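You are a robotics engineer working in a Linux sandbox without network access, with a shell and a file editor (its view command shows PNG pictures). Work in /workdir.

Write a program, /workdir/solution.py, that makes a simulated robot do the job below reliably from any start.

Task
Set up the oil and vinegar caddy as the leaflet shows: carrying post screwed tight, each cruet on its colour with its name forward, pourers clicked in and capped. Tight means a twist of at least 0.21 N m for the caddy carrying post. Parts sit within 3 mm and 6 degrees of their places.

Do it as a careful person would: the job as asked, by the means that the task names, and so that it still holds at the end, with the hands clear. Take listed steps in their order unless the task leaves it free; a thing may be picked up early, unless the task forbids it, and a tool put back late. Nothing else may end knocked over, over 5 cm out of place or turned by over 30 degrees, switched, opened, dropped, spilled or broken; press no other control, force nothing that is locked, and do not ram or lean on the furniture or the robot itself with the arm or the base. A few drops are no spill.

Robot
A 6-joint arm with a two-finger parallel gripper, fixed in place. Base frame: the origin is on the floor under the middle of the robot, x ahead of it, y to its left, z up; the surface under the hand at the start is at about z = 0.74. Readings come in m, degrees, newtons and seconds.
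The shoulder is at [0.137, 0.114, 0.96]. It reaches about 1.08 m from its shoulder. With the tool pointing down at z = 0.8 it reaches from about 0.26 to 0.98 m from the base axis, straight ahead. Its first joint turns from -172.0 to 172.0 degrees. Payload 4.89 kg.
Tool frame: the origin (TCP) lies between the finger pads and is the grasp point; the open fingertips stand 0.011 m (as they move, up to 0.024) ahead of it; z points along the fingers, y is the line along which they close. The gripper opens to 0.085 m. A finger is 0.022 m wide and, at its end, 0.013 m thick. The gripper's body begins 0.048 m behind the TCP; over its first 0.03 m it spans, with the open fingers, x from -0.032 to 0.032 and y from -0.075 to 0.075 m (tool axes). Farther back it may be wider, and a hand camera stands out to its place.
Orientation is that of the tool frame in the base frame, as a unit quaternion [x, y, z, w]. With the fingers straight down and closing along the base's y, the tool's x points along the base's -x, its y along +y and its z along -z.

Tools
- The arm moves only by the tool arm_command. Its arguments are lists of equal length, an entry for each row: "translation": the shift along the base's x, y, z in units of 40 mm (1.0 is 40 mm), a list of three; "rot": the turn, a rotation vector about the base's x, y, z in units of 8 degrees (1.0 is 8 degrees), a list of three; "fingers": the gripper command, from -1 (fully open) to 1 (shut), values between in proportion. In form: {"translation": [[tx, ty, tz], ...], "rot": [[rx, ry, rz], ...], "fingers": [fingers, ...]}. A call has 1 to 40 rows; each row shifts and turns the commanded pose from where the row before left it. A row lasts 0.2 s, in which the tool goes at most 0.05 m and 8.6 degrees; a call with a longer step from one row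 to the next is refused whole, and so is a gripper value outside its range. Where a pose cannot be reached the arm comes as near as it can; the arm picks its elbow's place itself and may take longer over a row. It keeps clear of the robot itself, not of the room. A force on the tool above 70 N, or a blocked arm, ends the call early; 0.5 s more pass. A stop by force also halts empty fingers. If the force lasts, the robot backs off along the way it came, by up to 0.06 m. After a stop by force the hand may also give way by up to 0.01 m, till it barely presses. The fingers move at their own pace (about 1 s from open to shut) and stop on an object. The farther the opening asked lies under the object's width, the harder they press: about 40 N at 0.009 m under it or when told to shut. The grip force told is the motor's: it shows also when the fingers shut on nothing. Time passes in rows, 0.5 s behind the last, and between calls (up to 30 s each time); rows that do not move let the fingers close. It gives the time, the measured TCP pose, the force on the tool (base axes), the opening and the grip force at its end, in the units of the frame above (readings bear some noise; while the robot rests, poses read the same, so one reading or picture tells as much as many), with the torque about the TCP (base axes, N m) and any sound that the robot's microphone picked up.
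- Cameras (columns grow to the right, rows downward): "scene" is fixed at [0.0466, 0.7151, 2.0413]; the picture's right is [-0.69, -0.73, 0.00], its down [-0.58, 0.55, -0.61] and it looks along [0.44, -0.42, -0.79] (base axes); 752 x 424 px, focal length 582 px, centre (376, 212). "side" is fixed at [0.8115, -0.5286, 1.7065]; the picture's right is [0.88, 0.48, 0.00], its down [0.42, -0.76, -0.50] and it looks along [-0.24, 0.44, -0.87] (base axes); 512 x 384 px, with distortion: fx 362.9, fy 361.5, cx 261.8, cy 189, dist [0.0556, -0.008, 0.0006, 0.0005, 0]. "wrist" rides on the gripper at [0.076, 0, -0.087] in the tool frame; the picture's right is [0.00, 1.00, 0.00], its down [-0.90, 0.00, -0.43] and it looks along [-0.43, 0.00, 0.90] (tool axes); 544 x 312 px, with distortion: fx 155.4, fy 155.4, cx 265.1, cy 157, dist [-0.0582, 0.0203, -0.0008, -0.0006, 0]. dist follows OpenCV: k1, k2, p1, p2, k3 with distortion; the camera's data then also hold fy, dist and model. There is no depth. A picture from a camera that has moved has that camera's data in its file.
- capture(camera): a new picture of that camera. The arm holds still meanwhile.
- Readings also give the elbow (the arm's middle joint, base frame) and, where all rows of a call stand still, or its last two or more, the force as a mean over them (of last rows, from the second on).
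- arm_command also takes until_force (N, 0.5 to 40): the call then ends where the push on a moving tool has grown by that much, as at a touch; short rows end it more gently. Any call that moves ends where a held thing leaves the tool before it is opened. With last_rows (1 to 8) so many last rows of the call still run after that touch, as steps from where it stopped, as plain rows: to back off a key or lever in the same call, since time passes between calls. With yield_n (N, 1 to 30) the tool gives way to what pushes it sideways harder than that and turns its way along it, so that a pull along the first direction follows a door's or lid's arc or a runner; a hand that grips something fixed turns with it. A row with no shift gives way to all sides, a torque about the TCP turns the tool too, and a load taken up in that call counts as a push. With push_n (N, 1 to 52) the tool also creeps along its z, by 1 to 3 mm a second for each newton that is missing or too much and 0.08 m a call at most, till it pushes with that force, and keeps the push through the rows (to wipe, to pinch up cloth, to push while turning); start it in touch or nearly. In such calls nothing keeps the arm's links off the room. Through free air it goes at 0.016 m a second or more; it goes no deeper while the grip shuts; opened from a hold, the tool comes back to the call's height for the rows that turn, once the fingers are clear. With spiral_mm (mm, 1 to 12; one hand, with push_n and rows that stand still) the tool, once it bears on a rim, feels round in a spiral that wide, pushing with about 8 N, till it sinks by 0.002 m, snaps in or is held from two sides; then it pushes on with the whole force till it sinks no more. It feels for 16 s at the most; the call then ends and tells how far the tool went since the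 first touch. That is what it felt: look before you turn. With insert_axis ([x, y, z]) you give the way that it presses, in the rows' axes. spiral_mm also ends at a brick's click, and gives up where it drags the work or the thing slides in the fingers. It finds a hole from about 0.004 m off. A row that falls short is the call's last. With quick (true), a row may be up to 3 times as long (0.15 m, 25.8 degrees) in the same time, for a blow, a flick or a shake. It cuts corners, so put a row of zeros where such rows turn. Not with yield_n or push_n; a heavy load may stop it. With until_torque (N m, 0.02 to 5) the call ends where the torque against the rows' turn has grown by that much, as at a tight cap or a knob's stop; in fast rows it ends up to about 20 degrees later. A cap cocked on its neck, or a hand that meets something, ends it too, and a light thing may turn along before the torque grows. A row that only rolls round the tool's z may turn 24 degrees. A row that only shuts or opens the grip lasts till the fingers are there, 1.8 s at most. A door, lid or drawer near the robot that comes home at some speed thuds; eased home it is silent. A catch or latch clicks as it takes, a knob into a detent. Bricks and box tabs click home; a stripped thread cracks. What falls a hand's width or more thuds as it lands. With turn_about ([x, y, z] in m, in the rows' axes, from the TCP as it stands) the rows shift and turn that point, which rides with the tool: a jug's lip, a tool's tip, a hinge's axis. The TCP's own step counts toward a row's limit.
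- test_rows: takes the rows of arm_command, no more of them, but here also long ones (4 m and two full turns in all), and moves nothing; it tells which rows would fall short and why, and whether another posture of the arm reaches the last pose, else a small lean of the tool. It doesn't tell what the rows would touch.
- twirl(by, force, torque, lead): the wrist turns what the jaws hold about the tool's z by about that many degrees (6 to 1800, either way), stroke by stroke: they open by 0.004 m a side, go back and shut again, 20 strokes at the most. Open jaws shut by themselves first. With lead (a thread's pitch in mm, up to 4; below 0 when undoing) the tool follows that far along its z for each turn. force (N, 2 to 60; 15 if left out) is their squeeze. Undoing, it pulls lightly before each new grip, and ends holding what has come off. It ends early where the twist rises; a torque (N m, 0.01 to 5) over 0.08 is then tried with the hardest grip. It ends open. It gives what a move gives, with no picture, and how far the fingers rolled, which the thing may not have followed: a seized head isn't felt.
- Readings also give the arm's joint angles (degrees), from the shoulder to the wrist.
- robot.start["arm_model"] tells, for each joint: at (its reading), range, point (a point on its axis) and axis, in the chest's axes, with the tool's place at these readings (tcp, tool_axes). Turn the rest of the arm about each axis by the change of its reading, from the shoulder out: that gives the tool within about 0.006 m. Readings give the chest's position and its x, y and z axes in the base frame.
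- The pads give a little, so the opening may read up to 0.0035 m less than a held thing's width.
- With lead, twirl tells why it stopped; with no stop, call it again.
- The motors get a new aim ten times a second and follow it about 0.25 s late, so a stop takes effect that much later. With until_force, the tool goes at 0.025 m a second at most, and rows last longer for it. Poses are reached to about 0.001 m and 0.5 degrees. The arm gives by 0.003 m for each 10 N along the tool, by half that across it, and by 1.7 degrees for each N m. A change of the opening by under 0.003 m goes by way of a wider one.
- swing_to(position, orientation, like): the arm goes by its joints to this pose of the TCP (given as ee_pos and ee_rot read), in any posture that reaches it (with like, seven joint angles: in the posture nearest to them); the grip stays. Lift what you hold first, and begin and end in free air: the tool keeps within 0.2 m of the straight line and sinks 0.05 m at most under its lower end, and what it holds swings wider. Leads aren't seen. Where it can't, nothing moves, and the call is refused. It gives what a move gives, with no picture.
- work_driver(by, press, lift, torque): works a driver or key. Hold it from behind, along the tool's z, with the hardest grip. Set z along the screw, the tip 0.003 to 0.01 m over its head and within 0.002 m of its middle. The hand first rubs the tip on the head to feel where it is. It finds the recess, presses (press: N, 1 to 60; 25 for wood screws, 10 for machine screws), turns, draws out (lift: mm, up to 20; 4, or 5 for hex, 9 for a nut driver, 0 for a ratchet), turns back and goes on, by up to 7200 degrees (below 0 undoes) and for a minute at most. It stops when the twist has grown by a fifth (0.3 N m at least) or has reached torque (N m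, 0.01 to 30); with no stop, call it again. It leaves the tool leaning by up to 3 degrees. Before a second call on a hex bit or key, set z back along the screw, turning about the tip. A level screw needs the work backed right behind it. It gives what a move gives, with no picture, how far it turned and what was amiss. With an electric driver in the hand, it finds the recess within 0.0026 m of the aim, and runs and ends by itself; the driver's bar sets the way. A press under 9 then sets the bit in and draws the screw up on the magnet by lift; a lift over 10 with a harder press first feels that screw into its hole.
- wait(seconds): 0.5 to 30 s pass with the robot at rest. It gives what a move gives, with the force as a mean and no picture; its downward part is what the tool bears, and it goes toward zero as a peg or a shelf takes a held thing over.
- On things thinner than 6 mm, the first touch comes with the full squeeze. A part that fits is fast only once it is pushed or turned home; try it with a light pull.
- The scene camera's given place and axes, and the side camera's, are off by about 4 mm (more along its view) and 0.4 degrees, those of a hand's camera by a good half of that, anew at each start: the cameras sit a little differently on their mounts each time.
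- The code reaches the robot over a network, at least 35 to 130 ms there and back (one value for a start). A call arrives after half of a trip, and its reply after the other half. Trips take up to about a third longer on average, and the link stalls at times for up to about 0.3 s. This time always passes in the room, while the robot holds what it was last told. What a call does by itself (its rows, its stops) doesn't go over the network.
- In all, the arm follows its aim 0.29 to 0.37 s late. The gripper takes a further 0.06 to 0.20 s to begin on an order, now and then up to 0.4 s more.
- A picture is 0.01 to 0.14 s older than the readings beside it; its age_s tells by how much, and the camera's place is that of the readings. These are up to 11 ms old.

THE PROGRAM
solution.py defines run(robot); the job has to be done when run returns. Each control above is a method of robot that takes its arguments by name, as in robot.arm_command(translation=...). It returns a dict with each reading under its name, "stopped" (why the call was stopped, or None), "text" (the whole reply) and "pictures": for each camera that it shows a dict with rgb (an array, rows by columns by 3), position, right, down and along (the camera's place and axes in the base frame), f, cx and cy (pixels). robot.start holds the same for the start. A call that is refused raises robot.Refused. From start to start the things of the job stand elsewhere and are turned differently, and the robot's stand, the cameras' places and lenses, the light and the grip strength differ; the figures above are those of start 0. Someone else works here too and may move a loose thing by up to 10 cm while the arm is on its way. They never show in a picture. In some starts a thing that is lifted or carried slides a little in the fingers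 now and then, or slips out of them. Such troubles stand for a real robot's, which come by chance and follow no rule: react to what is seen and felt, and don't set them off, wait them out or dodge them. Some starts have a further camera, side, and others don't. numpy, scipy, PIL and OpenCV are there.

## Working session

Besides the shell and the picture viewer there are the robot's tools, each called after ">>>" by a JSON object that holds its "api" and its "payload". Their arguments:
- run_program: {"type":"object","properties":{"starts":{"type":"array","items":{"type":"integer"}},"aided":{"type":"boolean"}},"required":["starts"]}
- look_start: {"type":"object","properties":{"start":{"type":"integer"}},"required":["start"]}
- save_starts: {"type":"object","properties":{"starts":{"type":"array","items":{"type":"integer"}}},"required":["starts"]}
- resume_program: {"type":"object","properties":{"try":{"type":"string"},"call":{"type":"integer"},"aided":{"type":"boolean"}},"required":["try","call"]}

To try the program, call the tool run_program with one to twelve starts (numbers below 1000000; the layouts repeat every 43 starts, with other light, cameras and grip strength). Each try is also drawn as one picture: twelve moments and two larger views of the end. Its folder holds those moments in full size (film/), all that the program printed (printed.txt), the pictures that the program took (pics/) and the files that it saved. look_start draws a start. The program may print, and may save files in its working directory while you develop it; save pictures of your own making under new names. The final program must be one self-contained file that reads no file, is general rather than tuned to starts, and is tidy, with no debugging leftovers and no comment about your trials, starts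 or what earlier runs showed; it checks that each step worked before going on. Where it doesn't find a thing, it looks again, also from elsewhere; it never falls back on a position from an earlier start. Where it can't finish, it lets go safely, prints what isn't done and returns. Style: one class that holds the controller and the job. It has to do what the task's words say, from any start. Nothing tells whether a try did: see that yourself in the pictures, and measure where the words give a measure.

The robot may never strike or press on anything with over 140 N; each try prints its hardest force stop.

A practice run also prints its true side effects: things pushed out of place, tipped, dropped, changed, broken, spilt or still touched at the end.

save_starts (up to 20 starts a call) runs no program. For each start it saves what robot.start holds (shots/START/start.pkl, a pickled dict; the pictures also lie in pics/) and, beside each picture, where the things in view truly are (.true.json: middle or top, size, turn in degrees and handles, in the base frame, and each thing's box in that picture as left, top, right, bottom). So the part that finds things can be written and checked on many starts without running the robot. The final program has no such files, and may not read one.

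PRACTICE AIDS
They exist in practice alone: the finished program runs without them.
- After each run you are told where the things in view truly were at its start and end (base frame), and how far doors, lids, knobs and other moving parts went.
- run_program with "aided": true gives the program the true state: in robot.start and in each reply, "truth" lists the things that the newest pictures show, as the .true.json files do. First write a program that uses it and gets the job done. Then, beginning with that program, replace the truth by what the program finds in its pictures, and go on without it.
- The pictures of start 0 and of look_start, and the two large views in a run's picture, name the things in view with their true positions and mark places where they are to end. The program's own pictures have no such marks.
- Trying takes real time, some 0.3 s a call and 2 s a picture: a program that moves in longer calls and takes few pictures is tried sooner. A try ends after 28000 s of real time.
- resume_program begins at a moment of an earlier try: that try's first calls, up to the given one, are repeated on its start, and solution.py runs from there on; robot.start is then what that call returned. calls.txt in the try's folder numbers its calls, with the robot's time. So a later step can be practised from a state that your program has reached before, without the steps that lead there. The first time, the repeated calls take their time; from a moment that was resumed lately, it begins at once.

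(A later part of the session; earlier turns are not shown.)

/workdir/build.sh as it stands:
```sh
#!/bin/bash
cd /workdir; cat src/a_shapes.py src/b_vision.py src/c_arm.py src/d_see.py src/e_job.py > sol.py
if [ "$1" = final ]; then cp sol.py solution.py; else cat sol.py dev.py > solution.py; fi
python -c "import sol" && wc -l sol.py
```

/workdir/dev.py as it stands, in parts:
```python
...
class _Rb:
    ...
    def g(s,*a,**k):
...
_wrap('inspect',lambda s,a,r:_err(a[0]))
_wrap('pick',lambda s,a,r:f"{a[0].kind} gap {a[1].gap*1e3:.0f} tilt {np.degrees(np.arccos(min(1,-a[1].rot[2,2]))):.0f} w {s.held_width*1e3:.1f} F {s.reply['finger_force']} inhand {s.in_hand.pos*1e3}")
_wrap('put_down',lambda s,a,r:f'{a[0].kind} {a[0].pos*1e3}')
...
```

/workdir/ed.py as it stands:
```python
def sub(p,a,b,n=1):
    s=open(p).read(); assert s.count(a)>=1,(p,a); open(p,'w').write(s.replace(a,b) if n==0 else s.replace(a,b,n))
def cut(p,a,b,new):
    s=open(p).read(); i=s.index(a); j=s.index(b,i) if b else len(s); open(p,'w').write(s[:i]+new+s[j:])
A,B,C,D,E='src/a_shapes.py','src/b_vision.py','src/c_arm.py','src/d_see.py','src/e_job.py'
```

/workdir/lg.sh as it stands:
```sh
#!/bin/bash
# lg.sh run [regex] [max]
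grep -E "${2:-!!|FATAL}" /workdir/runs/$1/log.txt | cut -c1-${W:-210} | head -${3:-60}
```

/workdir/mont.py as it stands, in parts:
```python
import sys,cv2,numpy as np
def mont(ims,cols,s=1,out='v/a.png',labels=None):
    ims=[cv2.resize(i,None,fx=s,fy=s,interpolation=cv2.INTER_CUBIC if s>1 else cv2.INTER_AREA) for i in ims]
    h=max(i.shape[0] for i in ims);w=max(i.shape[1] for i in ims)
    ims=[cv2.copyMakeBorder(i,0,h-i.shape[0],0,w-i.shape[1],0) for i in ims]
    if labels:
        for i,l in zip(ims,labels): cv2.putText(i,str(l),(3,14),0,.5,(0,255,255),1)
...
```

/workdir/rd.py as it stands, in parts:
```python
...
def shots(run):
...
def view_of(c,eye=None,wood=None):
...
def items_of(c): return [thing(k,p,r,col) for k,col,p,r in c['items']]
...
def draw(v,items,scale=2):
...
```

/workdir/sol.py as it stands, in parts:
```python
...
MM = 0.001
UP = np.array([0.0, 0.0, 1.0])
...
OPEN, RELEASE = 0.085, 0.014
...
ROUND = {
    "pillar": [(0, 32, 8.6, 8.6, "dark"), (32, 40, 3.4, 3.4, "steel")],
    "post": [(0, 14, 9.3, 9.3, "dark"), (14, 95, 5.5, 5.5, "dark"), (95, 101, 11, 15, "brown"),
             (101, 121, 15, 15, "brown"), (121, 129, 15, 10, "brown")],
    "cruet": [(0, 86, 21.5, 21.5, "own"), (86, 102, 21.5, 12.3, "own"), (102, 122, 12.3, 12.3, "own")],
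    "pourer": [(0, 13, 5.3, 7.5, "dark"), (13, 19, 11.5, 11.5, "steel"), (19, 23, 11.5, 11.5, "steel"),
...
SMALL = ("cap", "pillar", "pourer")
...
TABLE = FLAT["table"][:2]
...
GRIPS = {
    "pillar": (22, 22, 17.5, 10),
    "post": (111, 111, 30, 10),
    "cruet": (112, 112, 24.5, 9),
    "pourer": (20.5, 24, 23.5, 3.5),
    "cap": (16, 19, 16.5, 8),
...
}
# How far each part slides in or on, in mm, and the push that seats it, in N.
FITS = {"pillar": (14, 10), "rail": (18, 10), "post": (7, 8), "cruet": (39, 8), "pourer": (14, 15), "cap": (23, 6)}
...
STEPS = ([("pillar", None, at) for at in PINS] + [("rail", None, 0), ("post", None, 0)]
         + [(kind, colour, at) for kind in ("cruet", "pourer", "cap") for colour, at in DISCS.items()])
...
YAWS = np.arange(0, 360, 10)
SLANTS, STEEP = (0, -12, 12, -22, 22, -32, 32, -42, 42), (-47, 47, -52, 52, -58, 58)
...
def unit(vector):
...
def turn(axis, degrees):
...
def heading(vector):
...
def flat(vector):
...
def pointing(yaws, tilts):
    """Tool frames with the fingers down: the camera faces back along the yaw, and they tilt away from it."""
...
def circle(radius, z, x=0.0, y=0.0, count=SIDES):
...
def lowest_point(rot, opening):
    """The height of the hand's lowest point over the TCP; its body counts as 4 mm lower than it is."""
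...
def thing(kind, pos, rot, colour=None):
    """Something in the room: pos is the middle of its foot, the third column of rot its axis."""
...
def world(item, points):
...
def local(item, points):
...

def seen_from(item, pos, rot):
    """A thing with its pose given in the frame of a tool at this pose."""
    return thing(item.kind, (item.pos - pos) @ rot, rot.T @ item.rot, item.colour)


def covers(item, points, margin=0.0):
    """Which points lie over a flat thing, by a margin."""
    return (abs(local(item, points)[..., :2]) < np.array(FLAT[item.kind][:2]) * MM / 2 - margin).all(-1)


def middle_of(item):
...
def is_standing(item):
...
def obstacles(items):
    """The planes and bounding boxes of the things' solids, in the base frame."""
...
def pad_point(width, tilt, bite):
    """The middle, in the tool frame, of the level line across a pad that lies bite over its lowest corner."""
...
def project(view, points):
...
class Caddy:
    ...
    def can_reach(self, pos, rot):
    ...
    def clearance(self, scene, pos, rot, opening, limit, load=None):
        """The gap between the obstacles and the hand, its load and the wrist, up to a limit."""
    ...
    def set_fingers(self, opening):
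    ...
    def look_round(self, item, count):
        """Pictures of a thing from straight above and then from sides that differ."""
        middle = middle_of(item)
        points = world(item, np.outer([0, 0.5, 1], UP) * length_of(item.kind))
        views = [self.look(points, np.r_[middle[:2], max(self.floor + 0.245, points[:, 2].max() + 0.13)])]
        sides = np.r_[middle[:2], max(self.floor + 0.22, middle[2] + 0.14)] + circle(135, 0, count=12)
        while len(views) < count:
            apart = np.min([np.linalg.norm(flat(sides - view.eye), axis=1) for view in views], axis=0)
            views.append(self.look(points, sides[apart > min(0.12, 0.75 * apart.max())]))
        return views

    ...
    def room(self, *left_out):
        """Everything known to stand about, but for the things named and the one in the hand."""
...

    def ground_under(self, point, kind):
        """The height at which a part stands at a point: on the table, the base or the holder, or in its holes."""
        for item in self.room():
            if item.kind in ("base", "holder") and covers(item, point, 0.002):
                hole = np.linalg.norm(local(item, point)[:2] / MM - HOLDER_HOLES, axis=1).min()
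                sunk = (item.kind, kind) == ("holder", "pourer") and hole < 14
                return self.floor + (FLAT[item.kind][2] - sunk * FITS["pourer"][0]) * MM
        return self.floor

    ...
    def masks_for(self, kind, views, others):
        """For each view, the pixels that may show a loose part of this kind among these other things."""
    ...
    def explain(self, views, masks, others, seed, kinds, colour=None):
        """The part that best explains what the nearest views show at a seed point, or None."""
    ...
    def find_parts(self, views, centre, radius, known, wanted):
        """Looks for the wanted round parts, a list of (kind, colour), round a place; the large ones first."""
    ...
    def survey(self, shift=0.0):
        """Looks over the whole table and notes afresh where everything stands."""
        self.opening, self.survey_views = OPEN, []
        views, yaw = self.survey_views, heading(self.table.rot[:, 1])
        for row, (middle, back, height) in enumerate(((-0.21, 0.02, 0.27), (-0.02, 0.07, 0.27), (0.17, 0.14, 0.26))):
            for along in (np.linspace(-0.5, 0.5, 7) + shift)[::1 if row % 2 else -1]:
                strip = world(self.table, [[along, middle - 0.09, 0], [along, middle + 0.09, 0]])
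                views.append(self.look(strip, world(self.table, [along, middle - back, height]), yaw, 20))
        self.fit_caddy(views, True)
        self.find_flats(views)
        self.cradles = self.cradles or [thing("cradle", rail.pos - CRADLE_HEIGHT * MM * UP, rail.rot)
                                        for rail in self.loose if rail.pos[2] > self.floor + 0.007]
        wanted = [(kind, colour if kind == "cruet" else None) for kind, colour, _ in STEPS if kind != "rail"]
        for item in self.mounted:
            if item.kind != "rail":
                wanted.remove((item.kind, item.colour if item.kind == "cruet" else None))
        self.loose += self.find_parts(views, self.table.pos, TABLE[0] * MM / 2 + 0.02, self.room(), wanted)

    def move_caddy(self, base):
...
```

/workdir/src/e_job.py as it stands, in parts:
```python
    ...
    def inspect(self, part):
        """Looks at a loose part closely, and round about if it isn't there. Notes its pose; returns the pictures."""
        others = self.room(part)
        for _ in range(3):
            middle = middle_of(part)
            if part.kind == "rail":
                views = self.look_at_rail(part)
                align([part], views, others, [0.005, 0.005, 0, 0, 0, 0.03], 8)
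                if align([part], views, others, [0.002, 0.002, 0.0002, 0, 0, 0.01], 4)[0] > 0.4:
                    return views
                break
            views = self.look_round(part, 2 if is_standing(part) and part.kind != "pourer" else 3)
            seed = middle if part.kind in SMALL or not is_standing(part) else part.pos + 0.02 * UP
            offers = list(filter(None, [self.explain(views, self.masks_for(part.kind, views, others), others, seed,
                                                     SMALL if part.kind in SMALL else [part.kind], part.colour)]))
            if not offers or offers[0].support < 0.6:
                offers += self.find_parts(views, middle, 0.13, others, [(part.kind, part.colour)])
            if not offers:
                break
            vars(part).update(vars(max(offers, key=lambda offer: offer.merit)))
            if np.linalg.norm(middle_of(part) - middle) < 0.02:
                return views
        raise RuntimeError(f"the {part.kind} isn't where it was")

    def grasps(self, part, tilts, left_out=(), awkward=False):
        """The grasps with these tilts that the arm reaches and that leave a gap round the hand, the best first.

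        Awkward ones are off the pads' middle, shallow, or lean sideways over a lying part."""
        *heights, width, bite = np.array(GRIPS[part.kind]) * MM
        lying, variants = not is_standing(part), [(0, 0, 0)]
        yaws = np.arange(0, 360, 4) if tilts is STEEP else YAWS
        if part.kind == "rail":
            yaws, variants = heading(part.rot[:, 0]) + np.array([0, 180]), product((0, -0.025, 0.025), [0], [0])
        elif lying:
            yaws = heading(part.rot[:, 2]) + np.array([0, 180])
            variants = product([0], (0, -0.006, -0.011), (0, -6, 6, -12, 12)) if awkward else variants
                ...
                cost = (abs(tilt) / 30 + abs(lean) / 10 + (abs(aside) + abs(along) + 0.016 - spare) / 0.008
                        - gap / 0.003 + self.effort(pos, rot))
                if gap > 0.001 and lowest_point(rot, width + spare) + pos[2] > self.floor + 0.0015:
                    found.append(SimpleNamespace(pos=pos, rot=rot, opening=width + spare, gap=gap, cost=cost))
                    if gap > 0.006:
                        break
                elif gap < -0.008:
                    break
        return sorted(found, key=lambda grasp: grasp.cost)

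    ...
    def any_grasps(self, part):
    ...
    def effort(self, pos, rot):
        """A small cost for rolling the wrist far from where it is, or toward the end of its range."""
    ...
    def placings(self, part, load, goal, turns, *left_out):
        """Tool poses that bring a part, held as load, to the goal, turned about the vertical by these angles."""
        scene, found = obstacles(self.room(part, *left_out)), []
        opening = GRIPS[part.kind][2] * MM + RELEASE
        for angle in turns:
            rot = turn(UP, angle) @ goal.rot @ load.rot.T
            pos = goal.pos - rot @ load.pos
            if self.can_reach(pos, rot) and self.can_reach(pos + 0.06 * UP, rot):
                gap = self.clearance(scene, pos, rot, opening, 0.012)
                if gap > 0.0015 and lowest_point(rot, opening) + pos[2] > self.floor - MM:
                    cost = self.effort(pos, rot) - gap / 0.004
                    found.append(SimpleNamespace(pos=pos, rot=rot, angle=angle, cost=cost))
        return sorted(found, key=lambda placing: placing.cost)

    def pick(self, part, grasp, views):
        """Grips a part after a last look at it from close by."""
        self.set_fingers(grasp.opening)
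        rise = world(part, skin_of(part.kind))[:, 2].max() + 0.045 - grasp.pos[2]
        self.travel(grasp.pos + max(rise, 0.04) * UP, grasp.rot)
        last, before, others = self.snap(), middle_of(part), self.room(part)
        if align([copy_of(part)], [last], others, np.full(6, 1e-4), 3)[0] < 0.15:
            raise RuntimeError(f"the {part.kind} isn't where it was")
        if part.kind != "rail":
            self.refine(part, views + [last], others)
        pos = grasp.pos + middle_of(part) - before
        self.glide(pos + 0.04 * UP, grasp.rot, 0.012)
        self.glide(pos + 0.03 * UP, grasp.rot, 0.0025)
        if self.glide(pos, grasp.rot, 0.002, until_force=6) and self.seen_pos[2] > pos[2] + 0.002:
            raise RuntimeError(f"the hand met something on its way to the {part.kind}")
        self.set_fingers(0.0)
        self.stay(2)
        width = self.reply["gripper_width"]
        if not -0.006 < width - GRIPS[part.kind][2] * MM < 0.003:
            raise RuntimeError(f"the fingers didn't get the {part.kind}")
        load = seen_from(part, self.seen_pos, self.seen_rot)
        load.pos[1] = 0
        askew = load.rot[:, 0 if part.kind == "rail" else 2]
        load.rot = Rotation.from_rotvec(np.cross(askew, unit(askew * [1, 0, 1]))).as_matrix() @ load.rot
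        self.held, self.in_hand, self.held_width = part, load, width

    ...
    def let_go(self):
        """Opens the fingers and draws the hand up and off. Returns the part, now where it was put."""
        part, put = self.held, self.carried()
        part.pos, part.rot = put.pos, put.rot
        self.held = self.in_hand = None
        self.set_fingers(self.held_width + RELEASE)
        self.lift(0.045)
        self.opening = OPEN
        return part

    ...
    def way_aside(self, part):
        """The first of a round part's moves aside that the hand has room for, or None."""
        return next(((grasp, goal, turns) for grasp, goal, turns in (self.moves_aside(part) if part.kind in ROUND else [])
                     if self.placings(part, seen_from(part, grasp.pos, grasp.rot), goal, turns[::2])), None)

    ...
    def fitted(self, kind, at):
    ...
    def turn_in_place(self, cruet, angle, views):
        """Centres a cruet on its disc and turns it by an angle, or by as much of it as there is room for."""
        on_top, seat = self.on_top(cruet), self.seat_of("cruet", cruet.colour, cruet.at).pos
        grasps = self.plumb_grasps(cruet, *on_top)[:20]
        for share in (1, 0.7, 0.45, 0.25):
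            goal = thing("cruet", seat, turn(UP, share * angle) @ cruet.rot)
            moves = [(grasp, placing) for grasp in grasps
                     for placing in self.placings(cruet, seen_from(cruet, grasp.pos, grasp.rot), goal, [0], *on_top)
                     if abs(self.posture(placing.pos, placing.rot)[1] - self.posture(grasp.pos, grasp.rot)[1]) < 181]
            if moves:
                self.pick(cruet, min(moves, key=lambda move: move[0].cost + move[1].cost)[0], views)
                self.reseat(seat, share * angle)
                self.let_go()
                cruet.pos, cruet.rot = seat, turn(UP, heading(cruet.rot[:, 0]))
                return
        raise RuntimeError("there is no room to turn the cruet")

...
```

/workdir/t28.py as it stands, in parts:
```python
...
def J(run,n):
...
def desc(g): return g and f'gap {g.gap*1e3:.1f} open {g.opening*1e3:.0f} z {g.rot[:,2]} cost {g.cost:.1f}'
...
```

View /workdir/v/a.png

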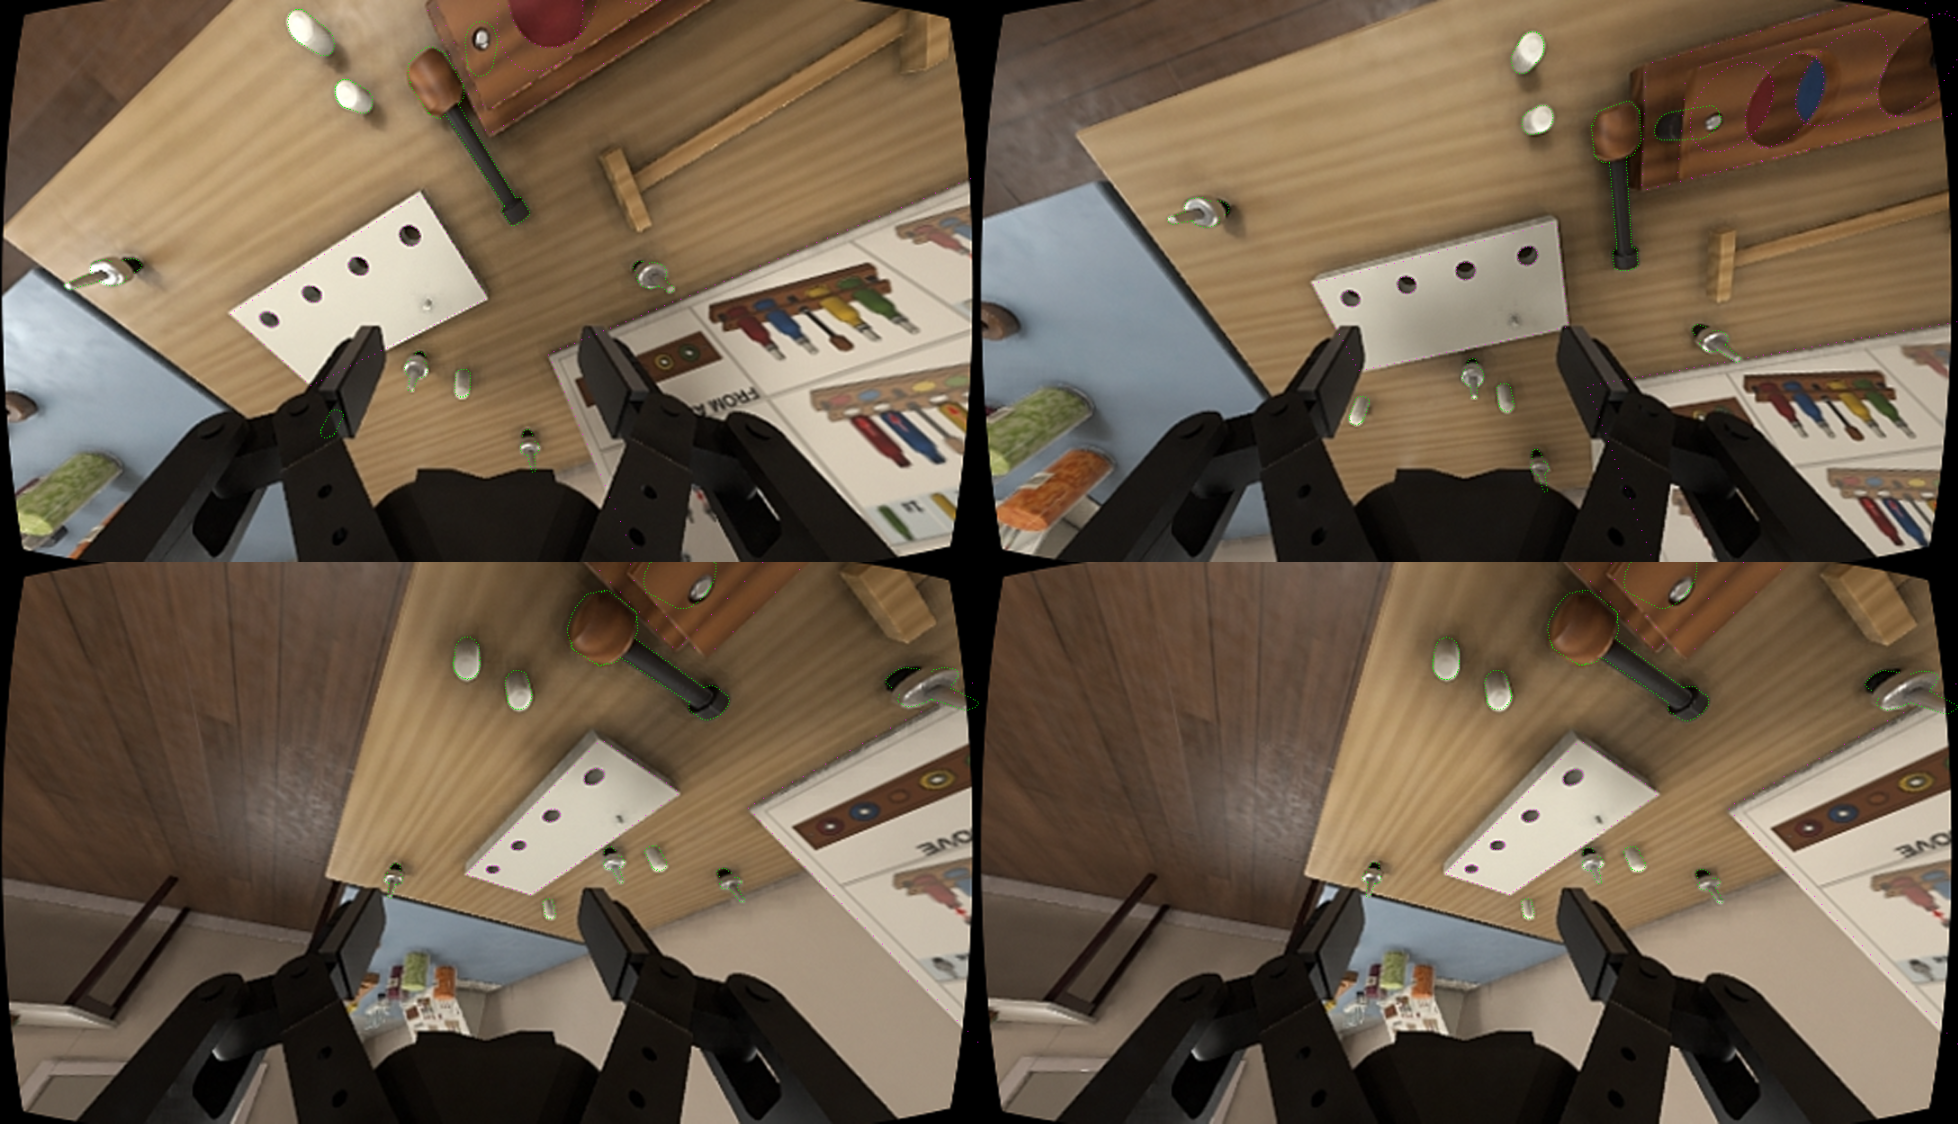

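```bash
cd /workdir && python3 - <<'EOF'
from ed import *
sub(A,'''# How far each part slides''','''# Other places at which a lying part can be moved, in mm: (height, width).
OTHER_GRIPS = {"post": [(120, 30), (80, 11), (55, 11), (28, 11), (4, 18.6)], "cruet": [(70, 43), (45, 43), (15, 43)]}
# How far each part slides''')
cut(E,'''        Awkward ones are off''','''        return sorted(found, key=lambda grasp: grasp.cost)''','''        Awkward ones are off the pads' middle, shallow, elsewhere on a lying part, or lean sideways over it."""
        *heights, usual_width, bite = np.array(GRIPS[part.kind]) * MM
        lying = not is_standing(part)
        holds, asides, leans = [(heights[lying], usual_width)], [0], [0]
        yaws = np.arange(0, 360, 4) if tilts is STEEP else YAWS
        if part.kind == "rail":
            yaws, asides = heading(part.rot[:, 0]) + np.array([0, 180]), (0, -0.025, 0.025)
        elif lying:
            yaws = heading(part.rot[:, 2]) + np.array([0, 180])
            if awkward:
                holds += [(heights[1] - along, usual_width) for along in (0.006, 0.011)]
                holds += list(np.array(OTHER_GRIPS.get(part.kind, [])) * MM)
                leans = (0, -6, 6, -12, 12)
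        elif awkward:
            holds += [(heights[0] + bite, usual_width)] * (part.kind != "pourer")
            asides = (0, -0.007, 0.007)
        scene, found = obstacles(self.room(part, *left_out)), []
        for (height, width), aside, lean, yaw, tilt in product(holds, asides, leans, yaws, tilts):
            point, rot = world(part, UP * height), turn(part.rot[:, 2], lean) @ pointing(yaw, tilt)
            depth = 0.012 if lying else bite + 0.006 * abs(np.sin(np.radians(tilt)))
            depth = min(depth, point[2] - self.floor - 0.0025 - (width / 2 + 0.017) * abs(np.sin(np.radians(lean))))
            pos = point + aside * unit(flat(rot[:, 0])) - rot @ pad_point(width, tilt, depth)
            if depth < 0.002 or not self.can_reach(np.array([pos, pos + 0.03 * UP]), rot).all():
                continue
            cost = (abs(tilt) / 30 + abs(lean) / 10 + (abs(aside) + min(abs(height - holds[0][0]), 0.012)) / 0.008
                    + self.effort(pos, rot))
            for spare in (0.016, 0.009, 0.006)[:2 + awkward]:
                gap = min(self.clearance(scene, pos, rot, opening, 0.012) for opening in (width + spare, width))
                if gap > 0.001 and lowest_point(rot, width + spare) + pos[2] > self.floor + 0.0015:
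                    found.append(SimpleNamespace(pos=pos, rot=rot, width=width, opening=width + spare, gap=gap,
                                                 cost=cost + (0.016 - spare) / 0.008 - gap / 0.003))
                    if gap > 0.006:
                        break
                elif gap < -0.008:
                    break
''')
sub(E,'''        opening = GRIPS[part.kind][2] * MM + RELEASE
''','''        opening = load.width + RELEASE
''')
sub(E,'''        if not -0.006 < width - GRIPS[part.kind][2] * MM < 0.003:''','''        if not -0.006 < width - grasp.width < 0.003:''')
sub(E,'''        load = seen_from(part, self.seen_pos, self.seen_rot)
''','''        load = as_load(part, SimpleNamespace(pos=self.seen_pos, rot=self.seen_rot, width=width))
''')
sub(E,'''        self.held, self.in_hand, self.held_width = part, load, width''','''        self.held, self.in_hand = part, load''')
sub(E,'seen_from(part, grasp.pos, grasp.rot)','as_load(part, grasp)',0)
sub(E,'seen_from(cruet, grasp.pos, grasp.rot)','as_load(cruet, grasp)',0)
sub(E,'''        self.held = self.in_hand = None
        self.set_fingers(self.held_width + RELEASE)
''','''        opening, self.held, self.in_hand = self.in_hand.width + RELEASE, None, None
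        self.set_fingers(opening)
''')
sub(E,'self.held_width','self.in_hand.width',0)
sub(C,'self.held_width','self.in_hand.width',0)
cut(A,'def seen_from','def covers','''def as_load(item, grasp):
    """A thing with its pose given in the frame of the tool that grips it, and its width between the pads."""
    load = thing(item.kind, (item.pos - grasp.pos) @ grasp.rot, grasp.rot.T @ item.rot, item.colour)
    load.width = grasp.width
    return load


''')
sub('dev.py','s.held_width','s.in_hand.width',0)
EOF
grep -n "seen_from\|held_width" src/*.py; ./build.sh; sed -n '/def grasps/,/def plumb/p' src/e_job.py | tail -12; cat t39.py
cat > t49.py <<'EOF'
from t28 import *
j=J('022_start18',51); p=[i for i in j.loose if i.kind=='post'][0]
j.pos=np.array([.8,0,1.1]); j.reply=dict(gripper_width=.085)
t0=time.time(); G=j.any_grasps(p); print([(desc(g),g.width,local(p,g.pos)[2].round(3)) for g in G[:6]],time.time()-t0)
w=j.way_aside(p); print(w and (desc(w[0]),w[1].pos,w[1].rot[:,2]),time.time()-t0)
EOF
python3 t49.py
```

```text
1756 sol.py
            for spare in (0.016, 0.009, 0.006)[:2 + awkward]:
                gap = min(self.clearance(scene, pos, rot, opening, 0.012) for opening in (width + spare, width))
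                if gap > 0.001 and lowest_point(rot, width + spare) + pos[2] > self.floor + 0.0015:
                    found.append(SimpleNamespace(pos=pos, rot=rot, width=width, opening=width + spare, gap=gap,
                                                 cost=cost + (0.016 - spare) / 0.008 - gap / 0.003))
                    if gap > 0.006:
                        break
                elif gap < -0.008:
                    break
        return sorted(found, key=lambda grasp: grasp.cost)

    def plumb_grasps(self, part, *left_out):
from t28 import *
j=J('020_start29',55); p=[i for i in j.loose if i.kind=='post'][0]
j.pos=np.array([.6,0,1.1]); j.reply=dict(gripper_width=.085)
for k in range(5):
    t0=time.time(); w=j.way_aside(p); print('aside',w and (desc(w[0]),w[1].pos,w[1].rot[:,2]),time.time()-t0)
    if w: break
    j.travel=j.glide=j.lift=lambda *a,**k:print('   ',a[0],k) or True
    j.roll_clear(p); print(local(j.base,middle_of(p))*1e3,time.time()-t0)
[('gap 12.0 open 35 z [ 0.  0. -1.] cost -2.4', np.float64(0.018600000000000002), np.float64(0.005)), ('gap 12.0 open 27 z [ 0.  0. -1.] cost -2.4', np.float64(0.011), np.float64(0.029)), ('gap 12.0 open 35 z [-0.21 -0.02 -0.98] cost -2.0', np.float64(0.018600000000000002), np.float64(0.001)), ('gap 12.0 open 27 z [-0.21 -0.02 -0.98] cost -2.0', np.float64(0.011), np.float64(0.025)), ('gap 12.0 open 35 z [ 0.21  0.02 -0.98] cost -2.0', np.float64(0.018600000000000002), np.float64(0.008)), ('gap 12.0 open 35 z [ 0.01 -0.1  -0.99] cost -1.8', np.float64(0.018600000000000002), np.float64(0.005))] 3.0290448665618896
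('gap 12.0 open 35 z [ 0.  0. -1.] cost -2.4', array([ 0.6 , -0.29,  0.75]), array([-0.9 ,  0.43,  0.02])) 5.443948745727539
```

```bash
cd /workdir && W=230 ./lg.sh 022_start23 '^\[(24[0-9]|25[0-9]|26[0-9]|27[0-9]|28[0-9])\|' 40; echo; W=230 ./lg.sh 022_start23 'survey|^    [a-z]|pourer' 60 | grep -v check_seat | grep -v mount
```

```text
[240|64]      . twirl {'by': 1800, 'force': 15, 'torque': 0.32, 'lead': 1.0} [622.2  32.1 926.9] F [0.3, 0.4, 0.1] w 0.0443 fingers rolled: 410.0 | strokes: 5 | stopped: the twist at the wrist rose to the torque asked for
[243|64]      .  {'until_torque': 0.32} [622.2  32.1 927. ] F [-0.1, -0.2, -0.2] w 0.0298 stopped in row 4: the torque grew by the amount asked
[246|64] set_in ('post', None, 0) click False fast True base@[622.6  31.8 774.8] t0 L0.00 S0.00 err[ 0.6 -0.2 -1.2] t0 dyaw 0.1
[250|66] check_seat off [0.  0.  0.4] post@[623.2  31.8 864.7] t0 L0.66 S0.77 err[ 1.2 -0.2 -1.3] t0
[250|66] mount ('post', None, 0) t 661.2 cpu 69
[254|68] inspect cruet-green@[704.7 323.4 799.8] t0 L0.69 S0.78 err[ 0.7  0.4 -1.2] t0 dyaw 12.0
[254|68] find_name True cruet-green@[704.7 323.4 799.8] t0 L0.69 S0.78 err[ 0.7  0.4 -1.2] t0 dyaw -0.5
[262|69] pick cruet gap 12 tilt 0 w 26.6 F 22.6 inhand [  1.2   0.  125.6]
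[266|70]    held cruet-green@[706.7 106.2 967.7] t12 L0.00 S0.00 err[3.7 0.2 0.7] t8 dyaw -0.9
[269|70]      .  {'until_force': 4} [621.8 157.3 931.7] F [0.3, 0.9, -0.2] w 0.0253 
[270|70]      .  {'until_force': 4} [622.  157.  925.8] F [0.4, -0.8, 1.0] w 0.0253 stopped in row 9: touch
[271|70]      .  {'push_n': 8, 'insert_axis': [0, 0, -1]} [622.3 156.8 925.5] F [-0.6, -1.6, 5.5] w 0.0253 
[272|70]      .  {'push_n': 8, 'insert_axis': [0, 0, -1], 'spiral_mm': 4} [621.8 157.  926.1] F [-1.8, -2.0, 6.9] w 0.0243 went: [-0.0005, 0.0002, 0.0006]
[273|70]      .  {'push_n': 8, 'insert_axis': [0, 0, -1], 'spiral_mm': 4} [621.5 157.1 925.9] F [-2.6, -0.2, 6.6] w 0.0243 went: [-0.0004, 0.0002, -0.0002]
[273|70] !! set_in RuntimeError("the cruet doesn't go in")  set_in
[278|70]      .  {'until_force': 2} [705.5 324.  868.1] F [0.5, 0.9, -0.1] w 0.0243 stopped in row 23: touch
[281|70] put_down cruet [704.7 323.4 738.8]
[285|72]    seen cruet-green@[616.4 158.6 821.7] t0 L-0.01 S0.30 err[ -74.6 -165.4   20.7] t0 dyaw -74.8
[285|72] !! check_seat RuntimeError("the cruet doesn't sit in its place")  check_seat

[65|30] survey 16 loose, fixtures ['wall', 'leaflet', 'holder'] cpu 50
    post@[735.4  10.4 765.7] t90 L0.48 S0.83 err[ 1.4 -0.6 -1.3] t90
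    pourer@[ 551.5 -387.3  762.8] t0 L0.71 S0.88 err[ -53.5 -109.3    7.8] t69
    pourer@[ 605.5 -278.7  754.1] t67 L0.73 S0.70 err[ 0.5 -0.7 -0.9] t69
[328|93] survey 12 loose, fixtures ['wall', 'leaflet', 'holder'] cpu 109
    pourer@[ 879.2 -180.6  762.8] t0 L0.85 S0.74 err[ 2.2 -0.6 -1.2] t0
    pourer@[ 551.4 -386.9  762.8] t0 L0.70 S0.84 err[ -53.6 -108.9    7.8] t69
    pourer@[ 605.6 -278.4  754. ] t68 L0.73 S0.67 err[ 0.6 -0.4 -1. ] t69
[542|140] inspect pourer@[ 551.4 -386.4  762.8] t0 L0.89 S0.80 err[ -53.6 -108.4    7.8] t69
[550|141] pick pourer gap 12 tilt 0 w 23.7 F 22.7 inhand [ 1.2  0.  41.5]
[554|142]    held pourer@[696.  108.3 974.6] t12 L0.00 S0.00 err[171.   92.3 210.6] t0
[561|142] set_in ('pourer', 'green', -127) click True fast False base@[623.3  31.3 774.8] t0 L0.00 S0.00 err[ 1.3 -0.7 -1.2] t0 dyaw 0.1
[565|144] make_fast pourer click True
[571|147] inspect pourer@[526.2  16.2 762.8] t0 L0.89 S0.70 err[ 1.2  0.2 -1.2] t0
[579|148] pick pourer gap 12 tilt 0 w 24.1 F 23.1 inhand [ 0.1  0.  42. ]
[583|149]    held pourer@[696.9  66.5 974.1] t12 L0.00 S0.00 err[ 0.9 -0.5 -0.9] t12
[590|149] set_in ('pourer', 'yellow', -60) click True fast False base@[623.4  31.5 774.8] t0 L0.00 S0.00 err[ 1.4 -0.5 -1.2] t0 dyaw 0.0
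[594|151] make_fast pourer click True
[600|154] inspect pourer@[ 878.8 -180.5  762.8] t0 L0.89 S0.77 err[ 1.8 -0.5 -1.2] t0
[608|155] pick pourer gap 3 tilt 0 w 23.7 F 22.8 inhand [-0.3  0.  41.1]
[612|156]    held pourer@[700.   -5.7 974. ] t12 L0.00 S0.00 err[ 1.   0.3 -1. ] t12
[619|156] set_in ('pourer', 'blue', 60) click True fast False base@[623.3  32.3 774.8] t0 L0.00 S0.00 err[ 1.3  0.3 -1.2] t0 dyaw 0.1
[623|158] make_fast pourer click True
[675|182] survey 5 loose, fixtures ['wall', 'leaflet', 'holder'] cpu 191
    pourer@[ 605.7 -278.8  754.2] t68 L0.74 S0.62 err[ 0.7 -0.8 -0.8] t69
[727|206] survey 5 loose, fixtures ['wall', 'leaflet', 'holder'] cpu 218
    pourer@[ 605.8 -278.8  754.2] t68 L0.73 S0.68 err[ 0.8 -0.8 -0.8] t69
[733|209] inspect pourer@[ 606.4 -278.5  754. ] t62 L0.72 S0.68 err[ 1.4 -0.5 -1. ] t69
[741|210] pick pourer gap 12 tilt 38 w 24.0 F 22.5 inhand [-8.5  0.  37.3]
[745|211]    held pourer@[698.3 -43.4 976.6] t38 L0.00 S0.00 err[ 1.3 -0.4 -0.4] t44
[753|211] set_in ('pourer', 'red', 127) click True fast False base@[623.3  32.3 774.8] t0 L0.00 S0.00 err[ 1.3  0.3 -1.2] t0 dyaw 0.0
[757|213] make_fast pourer click True
```

```bash
cd /workdir && W=230 ./lg.sh 022_start23 '^\[(62[4-9]|67[6-9]|68[0-1]|73[0-9]|74[0-9]|75[0-9])\|' 40; echo;  W=200 ./lg.sh 022_start2 '^\[(21[0-9]|22[0-9]|2[67][0-9]|28[0-9]|29[0-9]|54[0-9]|55[0-9]|60[0-9]|61[0-9]|62[0-9])\|' 50
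cat > t48.py <<'EOF'
from t28 import *
from mont import mont
S=list(shots('022_start23'))
ims=[]
for n in (158,159,160,206,207,208):
    c=S[n]; v=view_of(c); its=items_of(S[161 if n<200 else 209]); u=project(v,np.array([[.605,-.278,.755]]))[0].astype(int)
    im=draw(v,its,6); x,y=np.clip(u*6-200,0,[im.shape[1]-400,im.shape[0]-400]); ims.append(im[y:y+400,x:x+400])
mont(ims,3,1)
EOF
python3 t48.py
```

```text
[629|161] inspect cap@[ 611.8 -279.6  753.3] t0 L0.82 S0.58 err[107.8 -81.6  -0.7] t0
[629|161] !! mount RuntimeError('no pourer is to be seen')  fetch
[681|185] inspect cap@[ 612.2 -279.1  753.3] t0 L0.81 S0.52 err[108.2 -81.1  -0.7] t0
[681|185] !! mount RuntimeError('no pourer is to be seen')  fetch
[733|209] inspect pourer@[ 606.4 -278.5  754. ] t62 L0.72 S0.68 err[ 1.4 -0.5 -1. ] t69
[741|210] pick pourer gap 12 tilt 38 w 24.0 F 22.5 inhand [-8.5  0.  37.3]
[745|211]    held pourer@[698.3 -43.4 976.6] t38 L0.00 S0.00 err[ 1.3 -0.4 -0.4] t44
[748|211]      .  {'until_force': 4} [635.1 -94.8 929.1] F [0.1, 0.1, -0.2] w 0.024 
[749|211]      .  {'until_force': 4} [634.9 -95.  908.1] F [0.2, -0.1, 0.9] w 0.024 stopped in row 24: touch
[750|211]      .  {'push_n': 15, 'insert_axis': [0, 0, -1]} [635.4 -95.  906.1] F [-0.4, 0.4, 12.2] w 0.0234 heard: snap
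[753|211] set_in ('pourer', 'red', 127) click True fast False base@[623.3  32.3 774.8] t0 L0.00 S0.00 err[ 1.3  0.3 -1.2] t0 dyaw 0.0
[757|213] check_seat off [ 0.  -0.   1.2] pourer-red@[627.  -95.4 894. ] t0 L0.82 S0.70 err[ 1.   0.6 -0. ] t0
[757|213] make_fast pourer click True
[757|213] mount ('pourer', 'red', 127) t 1866.3 cpu 222

[210|60] inspect cruet-green@[ 674.7 -115.4  800.7] t0 L0.77 S0.87 err[ 0.7 -0.4 -0.3] t0 dyaw -16.0
[212|61] find_name True cruet-green@[ 674.7 -115.4  800.7] t0 L0.77 S0.87 err[ 0.7 -0.4 -0.3] t0 dyaw -0.9
[220|62] pick cruet gap 12 tilt 0 w 25.4 F 35.0 inhand [ -0.3   0.  125.9]
[222|62] !! mount RuntimeError('the cruet slipped out of the fingers')  send
[268|83] survey 12 loose, fixtures ['wall', 'leaflet', 'holder'] cpu 98
[272|85] inspect cruet-green@[ 671.4 -117.8  800.7] t0 L0.81 S0.96 err[ 1.4  0.2 -0.3] t0 dyaw -14.0
[274|86] find_name True cruet-green@[ 671.4 -117.8  800.7] t0 L0.81 S0.96 err[ 1.4  0.2 -0.3] t0 dyaw -0.7
[282|87] pick cruet gap 12 tilt 0 w 24.6 F 34.3 inhand [ -0.6   0.  126.7]
[286|88]    held cruet-green@[ 441.1 -452.4  968.3] t12 L0.00 S0.00 err[ 1.1 -1.4  0.3] t12 dyaw -1.5
[289|88]      .  {'until_force': 4} [ 345.2 -426.9  933.8] F [0.1, 0.9, -1.7] w 0.024 
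[290|88]      .  {'until_force': 4} [ 345.1 -426.3  893.3] F [0.6, 0.4, -0.5] w 0.024 
[291|88]      .  {'until_force': 4} [ 345.  -427.1  888.6] F [0.2, 0.9, 0.6] w 0.024 stopped in row 9: touch
[294|88]      .  {'until_force': 3} [ 345.1 -426.8  888.5] F [1.0, 0.3, 0.7] w 0.024 stopped in row 6: touch
[294|88] reseat [0.  0.2 0.1]
[297|88] set_in ('cruet', 'green', -127) click False fast True base@[ 434.4 -336.8  775.7] t0 L0.00 S0.00 err[ 1.4  0.2 -0.3] t0 dyaw 0.4
[540|147] inspect cap@[ 313.8 -738.2  754.2] t0 L0.84 S0.89 err[ 0.8 -0.2  0.2] t0
[548|148] pick cap gap 12 tilt 0 w 15.2 F 34.5 inhand [-0.2  0.  31.1]
[551|148]      .  {} [ 385.7 -530.9 1001.7] F [0.6, 0.0, 0.6] w 0.0 heard: thud | stopped in row 17: the held thing left the tool
[551|148] !! set_in RuntimeError('the cap slipped out of the fingers')  send
[601|171] inspect cap@[ 398.1 -764.8  754.2] t0 L0.87 S0.94 err[ 1.1 -0.8  0.2] t0
[609|172] pick cap gap 12 tilt 0 w 15.5 F 34.9 inhand [ 0.5  0.  31.7]
[613|173]    held cap@[ 420.2 -430.3  982.6] t0 L0.00 S0.00 err[ 0.2 -0.3 -0.4] t0
[616|173]      .  {'until_force': 4} [ 345.4 -427.7  955. ] F [0.5, 0.3, 0.2] w 0.0155 
[617|173]      .  {'until_force': 4} [ 345.1 -427.8  926.4] F [0.2, -0.3, 0.8] w 0.0155 stopped in row 33: touch
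[620|173] set_in ('cap', 'green', -127) click False fast True base@[ 434.4 -336.8  775.7] t0 L0.00 S0.00 err[ 1.4  0.2 -0.3] t0 dyaw 0.4
[624|175] check_seat off [-0.7  0.4  2. ] cap-green@[ 344.9 -426.6  911.2] t0 L0.87 S0.74 err[0.9 0.4 1.2] t0
[624|175] mount ('cap', 'green', -127) t 1564.0 cpu 201
[628|177] inspect cap@[ 232.1 -416.7  754.2] t0 L0.66 S0.98 err[ 1.1 -0.7  0.2] t0
```

View /workdir/v/a.png

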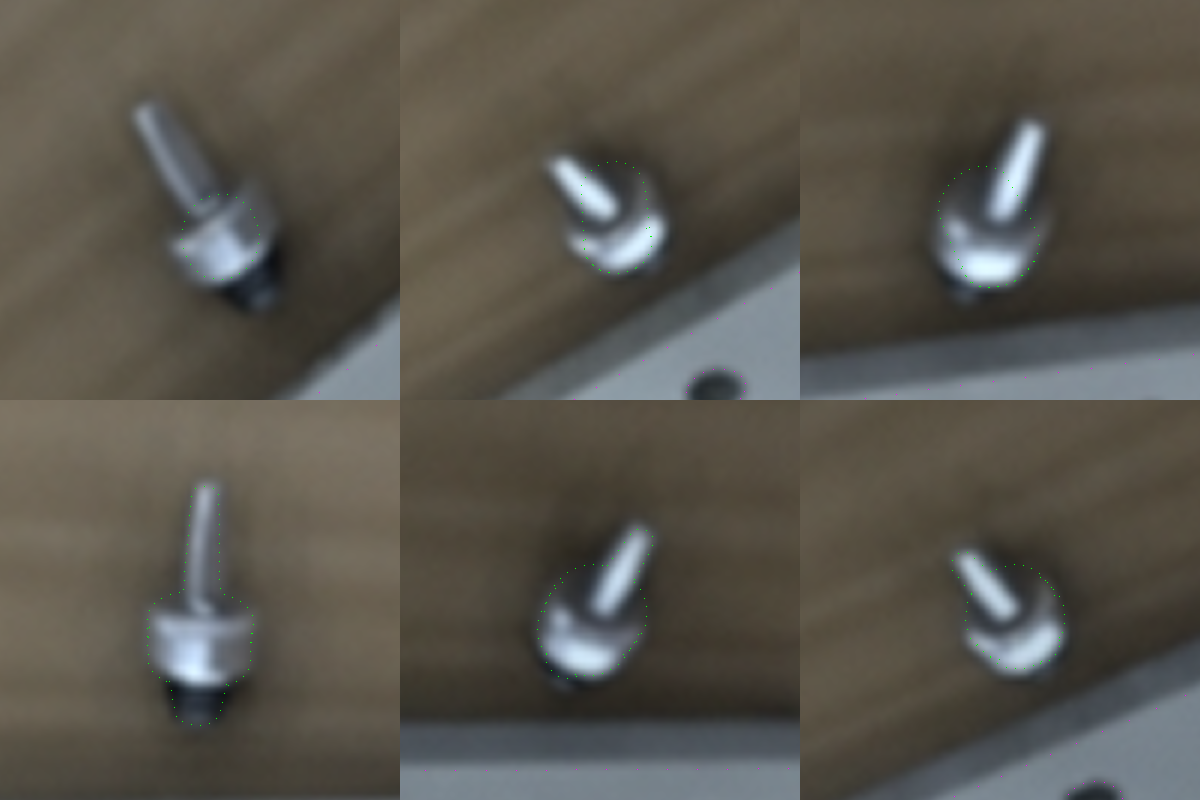

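```bash
cd /workdir && grep -l slipped runs/*/log.txt | while read f; do echo $f; grep -B1 "slipped" $f | cut -c1-170; done | tail -50
python3 - <<'EOF'
from ed import *
sub(A,'"cruet": (112, 112, 24.5, 9)','"cruet": (114, 113, 24.5, 9)')
sub(C,'''        """Pictures of a thing from straight above and then from sides that differ."""''','''        """Pictures of a thing from straight above and then from sides that differ, none of them along its axis."""''')
sub(C,'''        sides = np.r_[middle[:2], max(self.floor + 0.22, middle[2] + 0.14)] + circle(135, 0, count=12)
''','''        ring = circle(135, 0, count=12)
        sides = np.r_[middle[:2], max(self.floor + 0.22, middle[2] + 0.14)] + ring[abs(unit(ring) @ item.rot[:, 2]) < 0.75]
''')
sub(D,'''        wanted = [(kind, colour if kind == "cruet" else None) for kind, colour, _ in STEPS if kind != "rail"]
        for item in self.mounted:
            if item.kind != "rail":
                wanted.remove((item.kind, item.colour if item.kind == "cruet" else None))
        self.loose += self.find_parts(views, self.table.pos, TABLE[0] * MM / 2 + 0.02, self.room(), wanted)
''','''        self.loose += self.find_parts(views, self.table.pos, TABLE[0] * MM / 2 + 0.02, self.room(), self.wanted())
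''')
sub(D,'''    def ground_under(''','''    def wanted(self):
        """The round parts that aren't on the caddy yet, as (kind, colour)."""
        return [(kind, colour if kind == "cruet" else None) for kind, colour, at in STEPS
                if kind in ROUND and not self.fitted(kind, at)]

    def ground_under(''')
cut(E,'''            offers = list(filter(None, [self.explain(''','''            if np.linalg.norm(middle_of(part) - middle) < 0.02:''','''            masks = self.masks_for(part.kind, views, others)
            kinds = sorted({kind for kind, _ in self.wanted() if {kind, part.kind} <= set(SMALL)} | {part.kind})
            offers = [offer for kind in kinds if (offer := self.explain(views, masks, others, seed, [kind], part.colour))]
            if not any(offer.support > 0.6 for offer in offers):
                offers += self.find_parts(views, middle, 0.13, others, [(part.kind, part.colour)])
            if not offers:
                break
            vars(part).update(vars(max(offers, key=lambda offer: offer.merit + 0.2 * (offer.kind == part.kind))))
''')
EOF
./build.sh; cat t26.py; grep -n "def resting_poses" -A22 src/b_vision.py
```

```text
runs/019_start2/log.txt
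[519|163]      .  {} [ 481.9 -756.6  993. ] F [1.3, 0.3, 1.2] w 0.0 stopped in row 9: the held thing left the tool
[519|163] !! set_in RuntimeError('the pourer slipped out of the fingers')  send
runs/020_start5/log.txt
[334|88] pick cruet gap 12 tilt 0 w 24.9 F 30.9 inhand [  0.7   0.  128. ]
[336|88] !! mount RuntimeError('the cruet slipped out of the fingers')  send
--
[745|213]      .  {} [ 559.3 -223.1  807.9] F [0.1, -0.1, -0.2] w 0.0001 heard: thud | stopped in row 28: the held thing left the tool
[745|213] !! put_down RuntimeError('the cap slipped out of the fingers')  send
runs/021_start5/log.txt
[127|43]      .  {} [660.2  15.4 924.5] F [0.2, 1.1, -0.8] w 0.0 heard: thud | stopped in row 10: the held thing left the tool
[127|43] !! set_in RuntimeError('the pillar slipped out of the fingers')  send
runs/022_start2/log.txt
[220|62] pick cruet gap 12 tilt 0 w 25.4 F 35.0 inhand [ -0.3   0.  125.9]
[222|62] !! mount RuntimeError('the cruet slipped out of the fingers')  send
--
[551|148]      .  {} [ 385.7 -530.9 1001.7] F [0.6, 0.0, 0.6] w 0.0 heard: thud | stopped in row 17: the held thing left the tool
[551|148] !! set_in RuntimeError('the cap slipped out of the fingers')  send
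1759 sol.py
# offline inspect on logged runs
import sys,time
from rd import *
import sol
for run in sys.argv[2:]:
    grp={}
    for i,c in enumerate(shots(run)):
        if 'inspect' in c['who'] and c.get('subject') and c['subject'][0]!='rail' and (sys.argv[1]=='all' or c['subject'][3][2,2]<.97): grp.setdefault(c['subject'][4],[]).append(c)
    for n,g in grp.items():
        c=g[0]; j=job_of(c,int(run.split('start')[1])%43%32); k,col,pos,rot,_=c['subject']
        p=min([i for i in j.loose if i.kind==k],key=lambda i:np.linalg.norm(i.pos-pos))
        V=[view_of(x) for x in g]; j.look_round=lambda *a:V
        t0=time.time()
        try: j.inspect(p)
        except RuntimeError as e: print(run,n,e); continue
        t=min(c['truth'],key=lambda t:np.linalg.norm(t['centre']-middle_of(p))+(k not in t['name'])*.02); e=(middle_of(p)-t['centre'])*1e3
        if sys.argv[1]!='all' or np.linalg.norm(e)>2 or p.kind!=k: print(run,n,k,'->',p.kind,f't{np.degrees(np.arccos(min(1,p.rot[2,2]))):.0f} h{heading(p.rot[:,2]):.0f} L{p.likeness:.2f} S{p.support:.2f}',e,t['tilt'],t['yaw'],f'{time.time()-t0:.1f}s')
245:def resting_poses(kind, params, floor):
246-    """Feet and frames for rows of (middle x, middle y, height over the floor, heading, tilt)."""
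247-    rots = Rotation.from_euler("yz", params[:, [4, 3]], degrees=True).as_matrix()
248-    heights, radii = np.reshape([(h0, r0, h1, r1) for h0, h1, r0, r1, _ in ROUND[kind]], (-1, 2)).T * MM
249-    axes = rots[:, :, 2]
250-    lowest = (np.outer(axes[:, 2], heights) - np.outer(np.hypot(axes[:, 0], axes[:, 1]), radii)).min(1)
251-    return np.c_[params[:, :2] - axes[:, :2] * length_of(kind) / 2, floor + params[:, 2] - lowest], rots
252-
253-
254-def likely_poses(views, masks, kind, colour, seed, floor, lying):
255-    """The standing pose, or a few lying ones, near a seed point in which a part fits the views best."""
256-    def rank(params):
257-        scores = likeness(views, masks, kind, colour, *resting_poses(kind, params, floor))
258-        scores -= 6 * np.minimum(params[:, 2], 0.01)
259-        return params[np.argsort(-scores)], scores.max()
260-
261-    length, radius = length_of(kind), max(section[2] for section in ROUND[kind]) * MM
262-    if lying:
263-        starts = [[*(seed + shift * length * turn(UP, yaw)[:, 0])[:2], lift, yaw, 90] for yaw in range(0, 360, 15)
264-                  for shift in (-0.3, -0.15, 0, 0.15, 0.3) for lift in (0, max(seed[2] - floor - radius, 0.011))]
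265-        spread = np.array([0.05 * length + 2 * MM] * 2 + [4 * MM, 9, 7])
266-    else:
267-        starts = [[*seed[:2] + shift, 0, 0, 0] for shift in product((-radius / 2, 0, radius / 2), repeat=2)]
```

```bash
cd /workdir && (python3 t26.py all 022_start23 022_start16 022_start30 022_start2 | awk '$7!="t0" || $3!=$5' > /tmp/a.txt &  python3 t26.py all 021_start5 022_start4 022_start18 022_start1 | awk '$6!="t0" || $3!=$5' > /tmp/b.txt; wait); cat /tmp/a.txt /tmp/b.txt | awk '$6!="t0" || $3!=$5' | cut -c1-140
```

```text
022_start23 52 post -> post t87 h-147 L0.58 S0.73 [ 1.44 -0.1  -1.64] 87 -61.0 0.8s
022_start23 56 post -> post t87 h-144 L0.50 S0.75 [ 1.41  0.23 -1.82] 87 -58.0 0.8s
```

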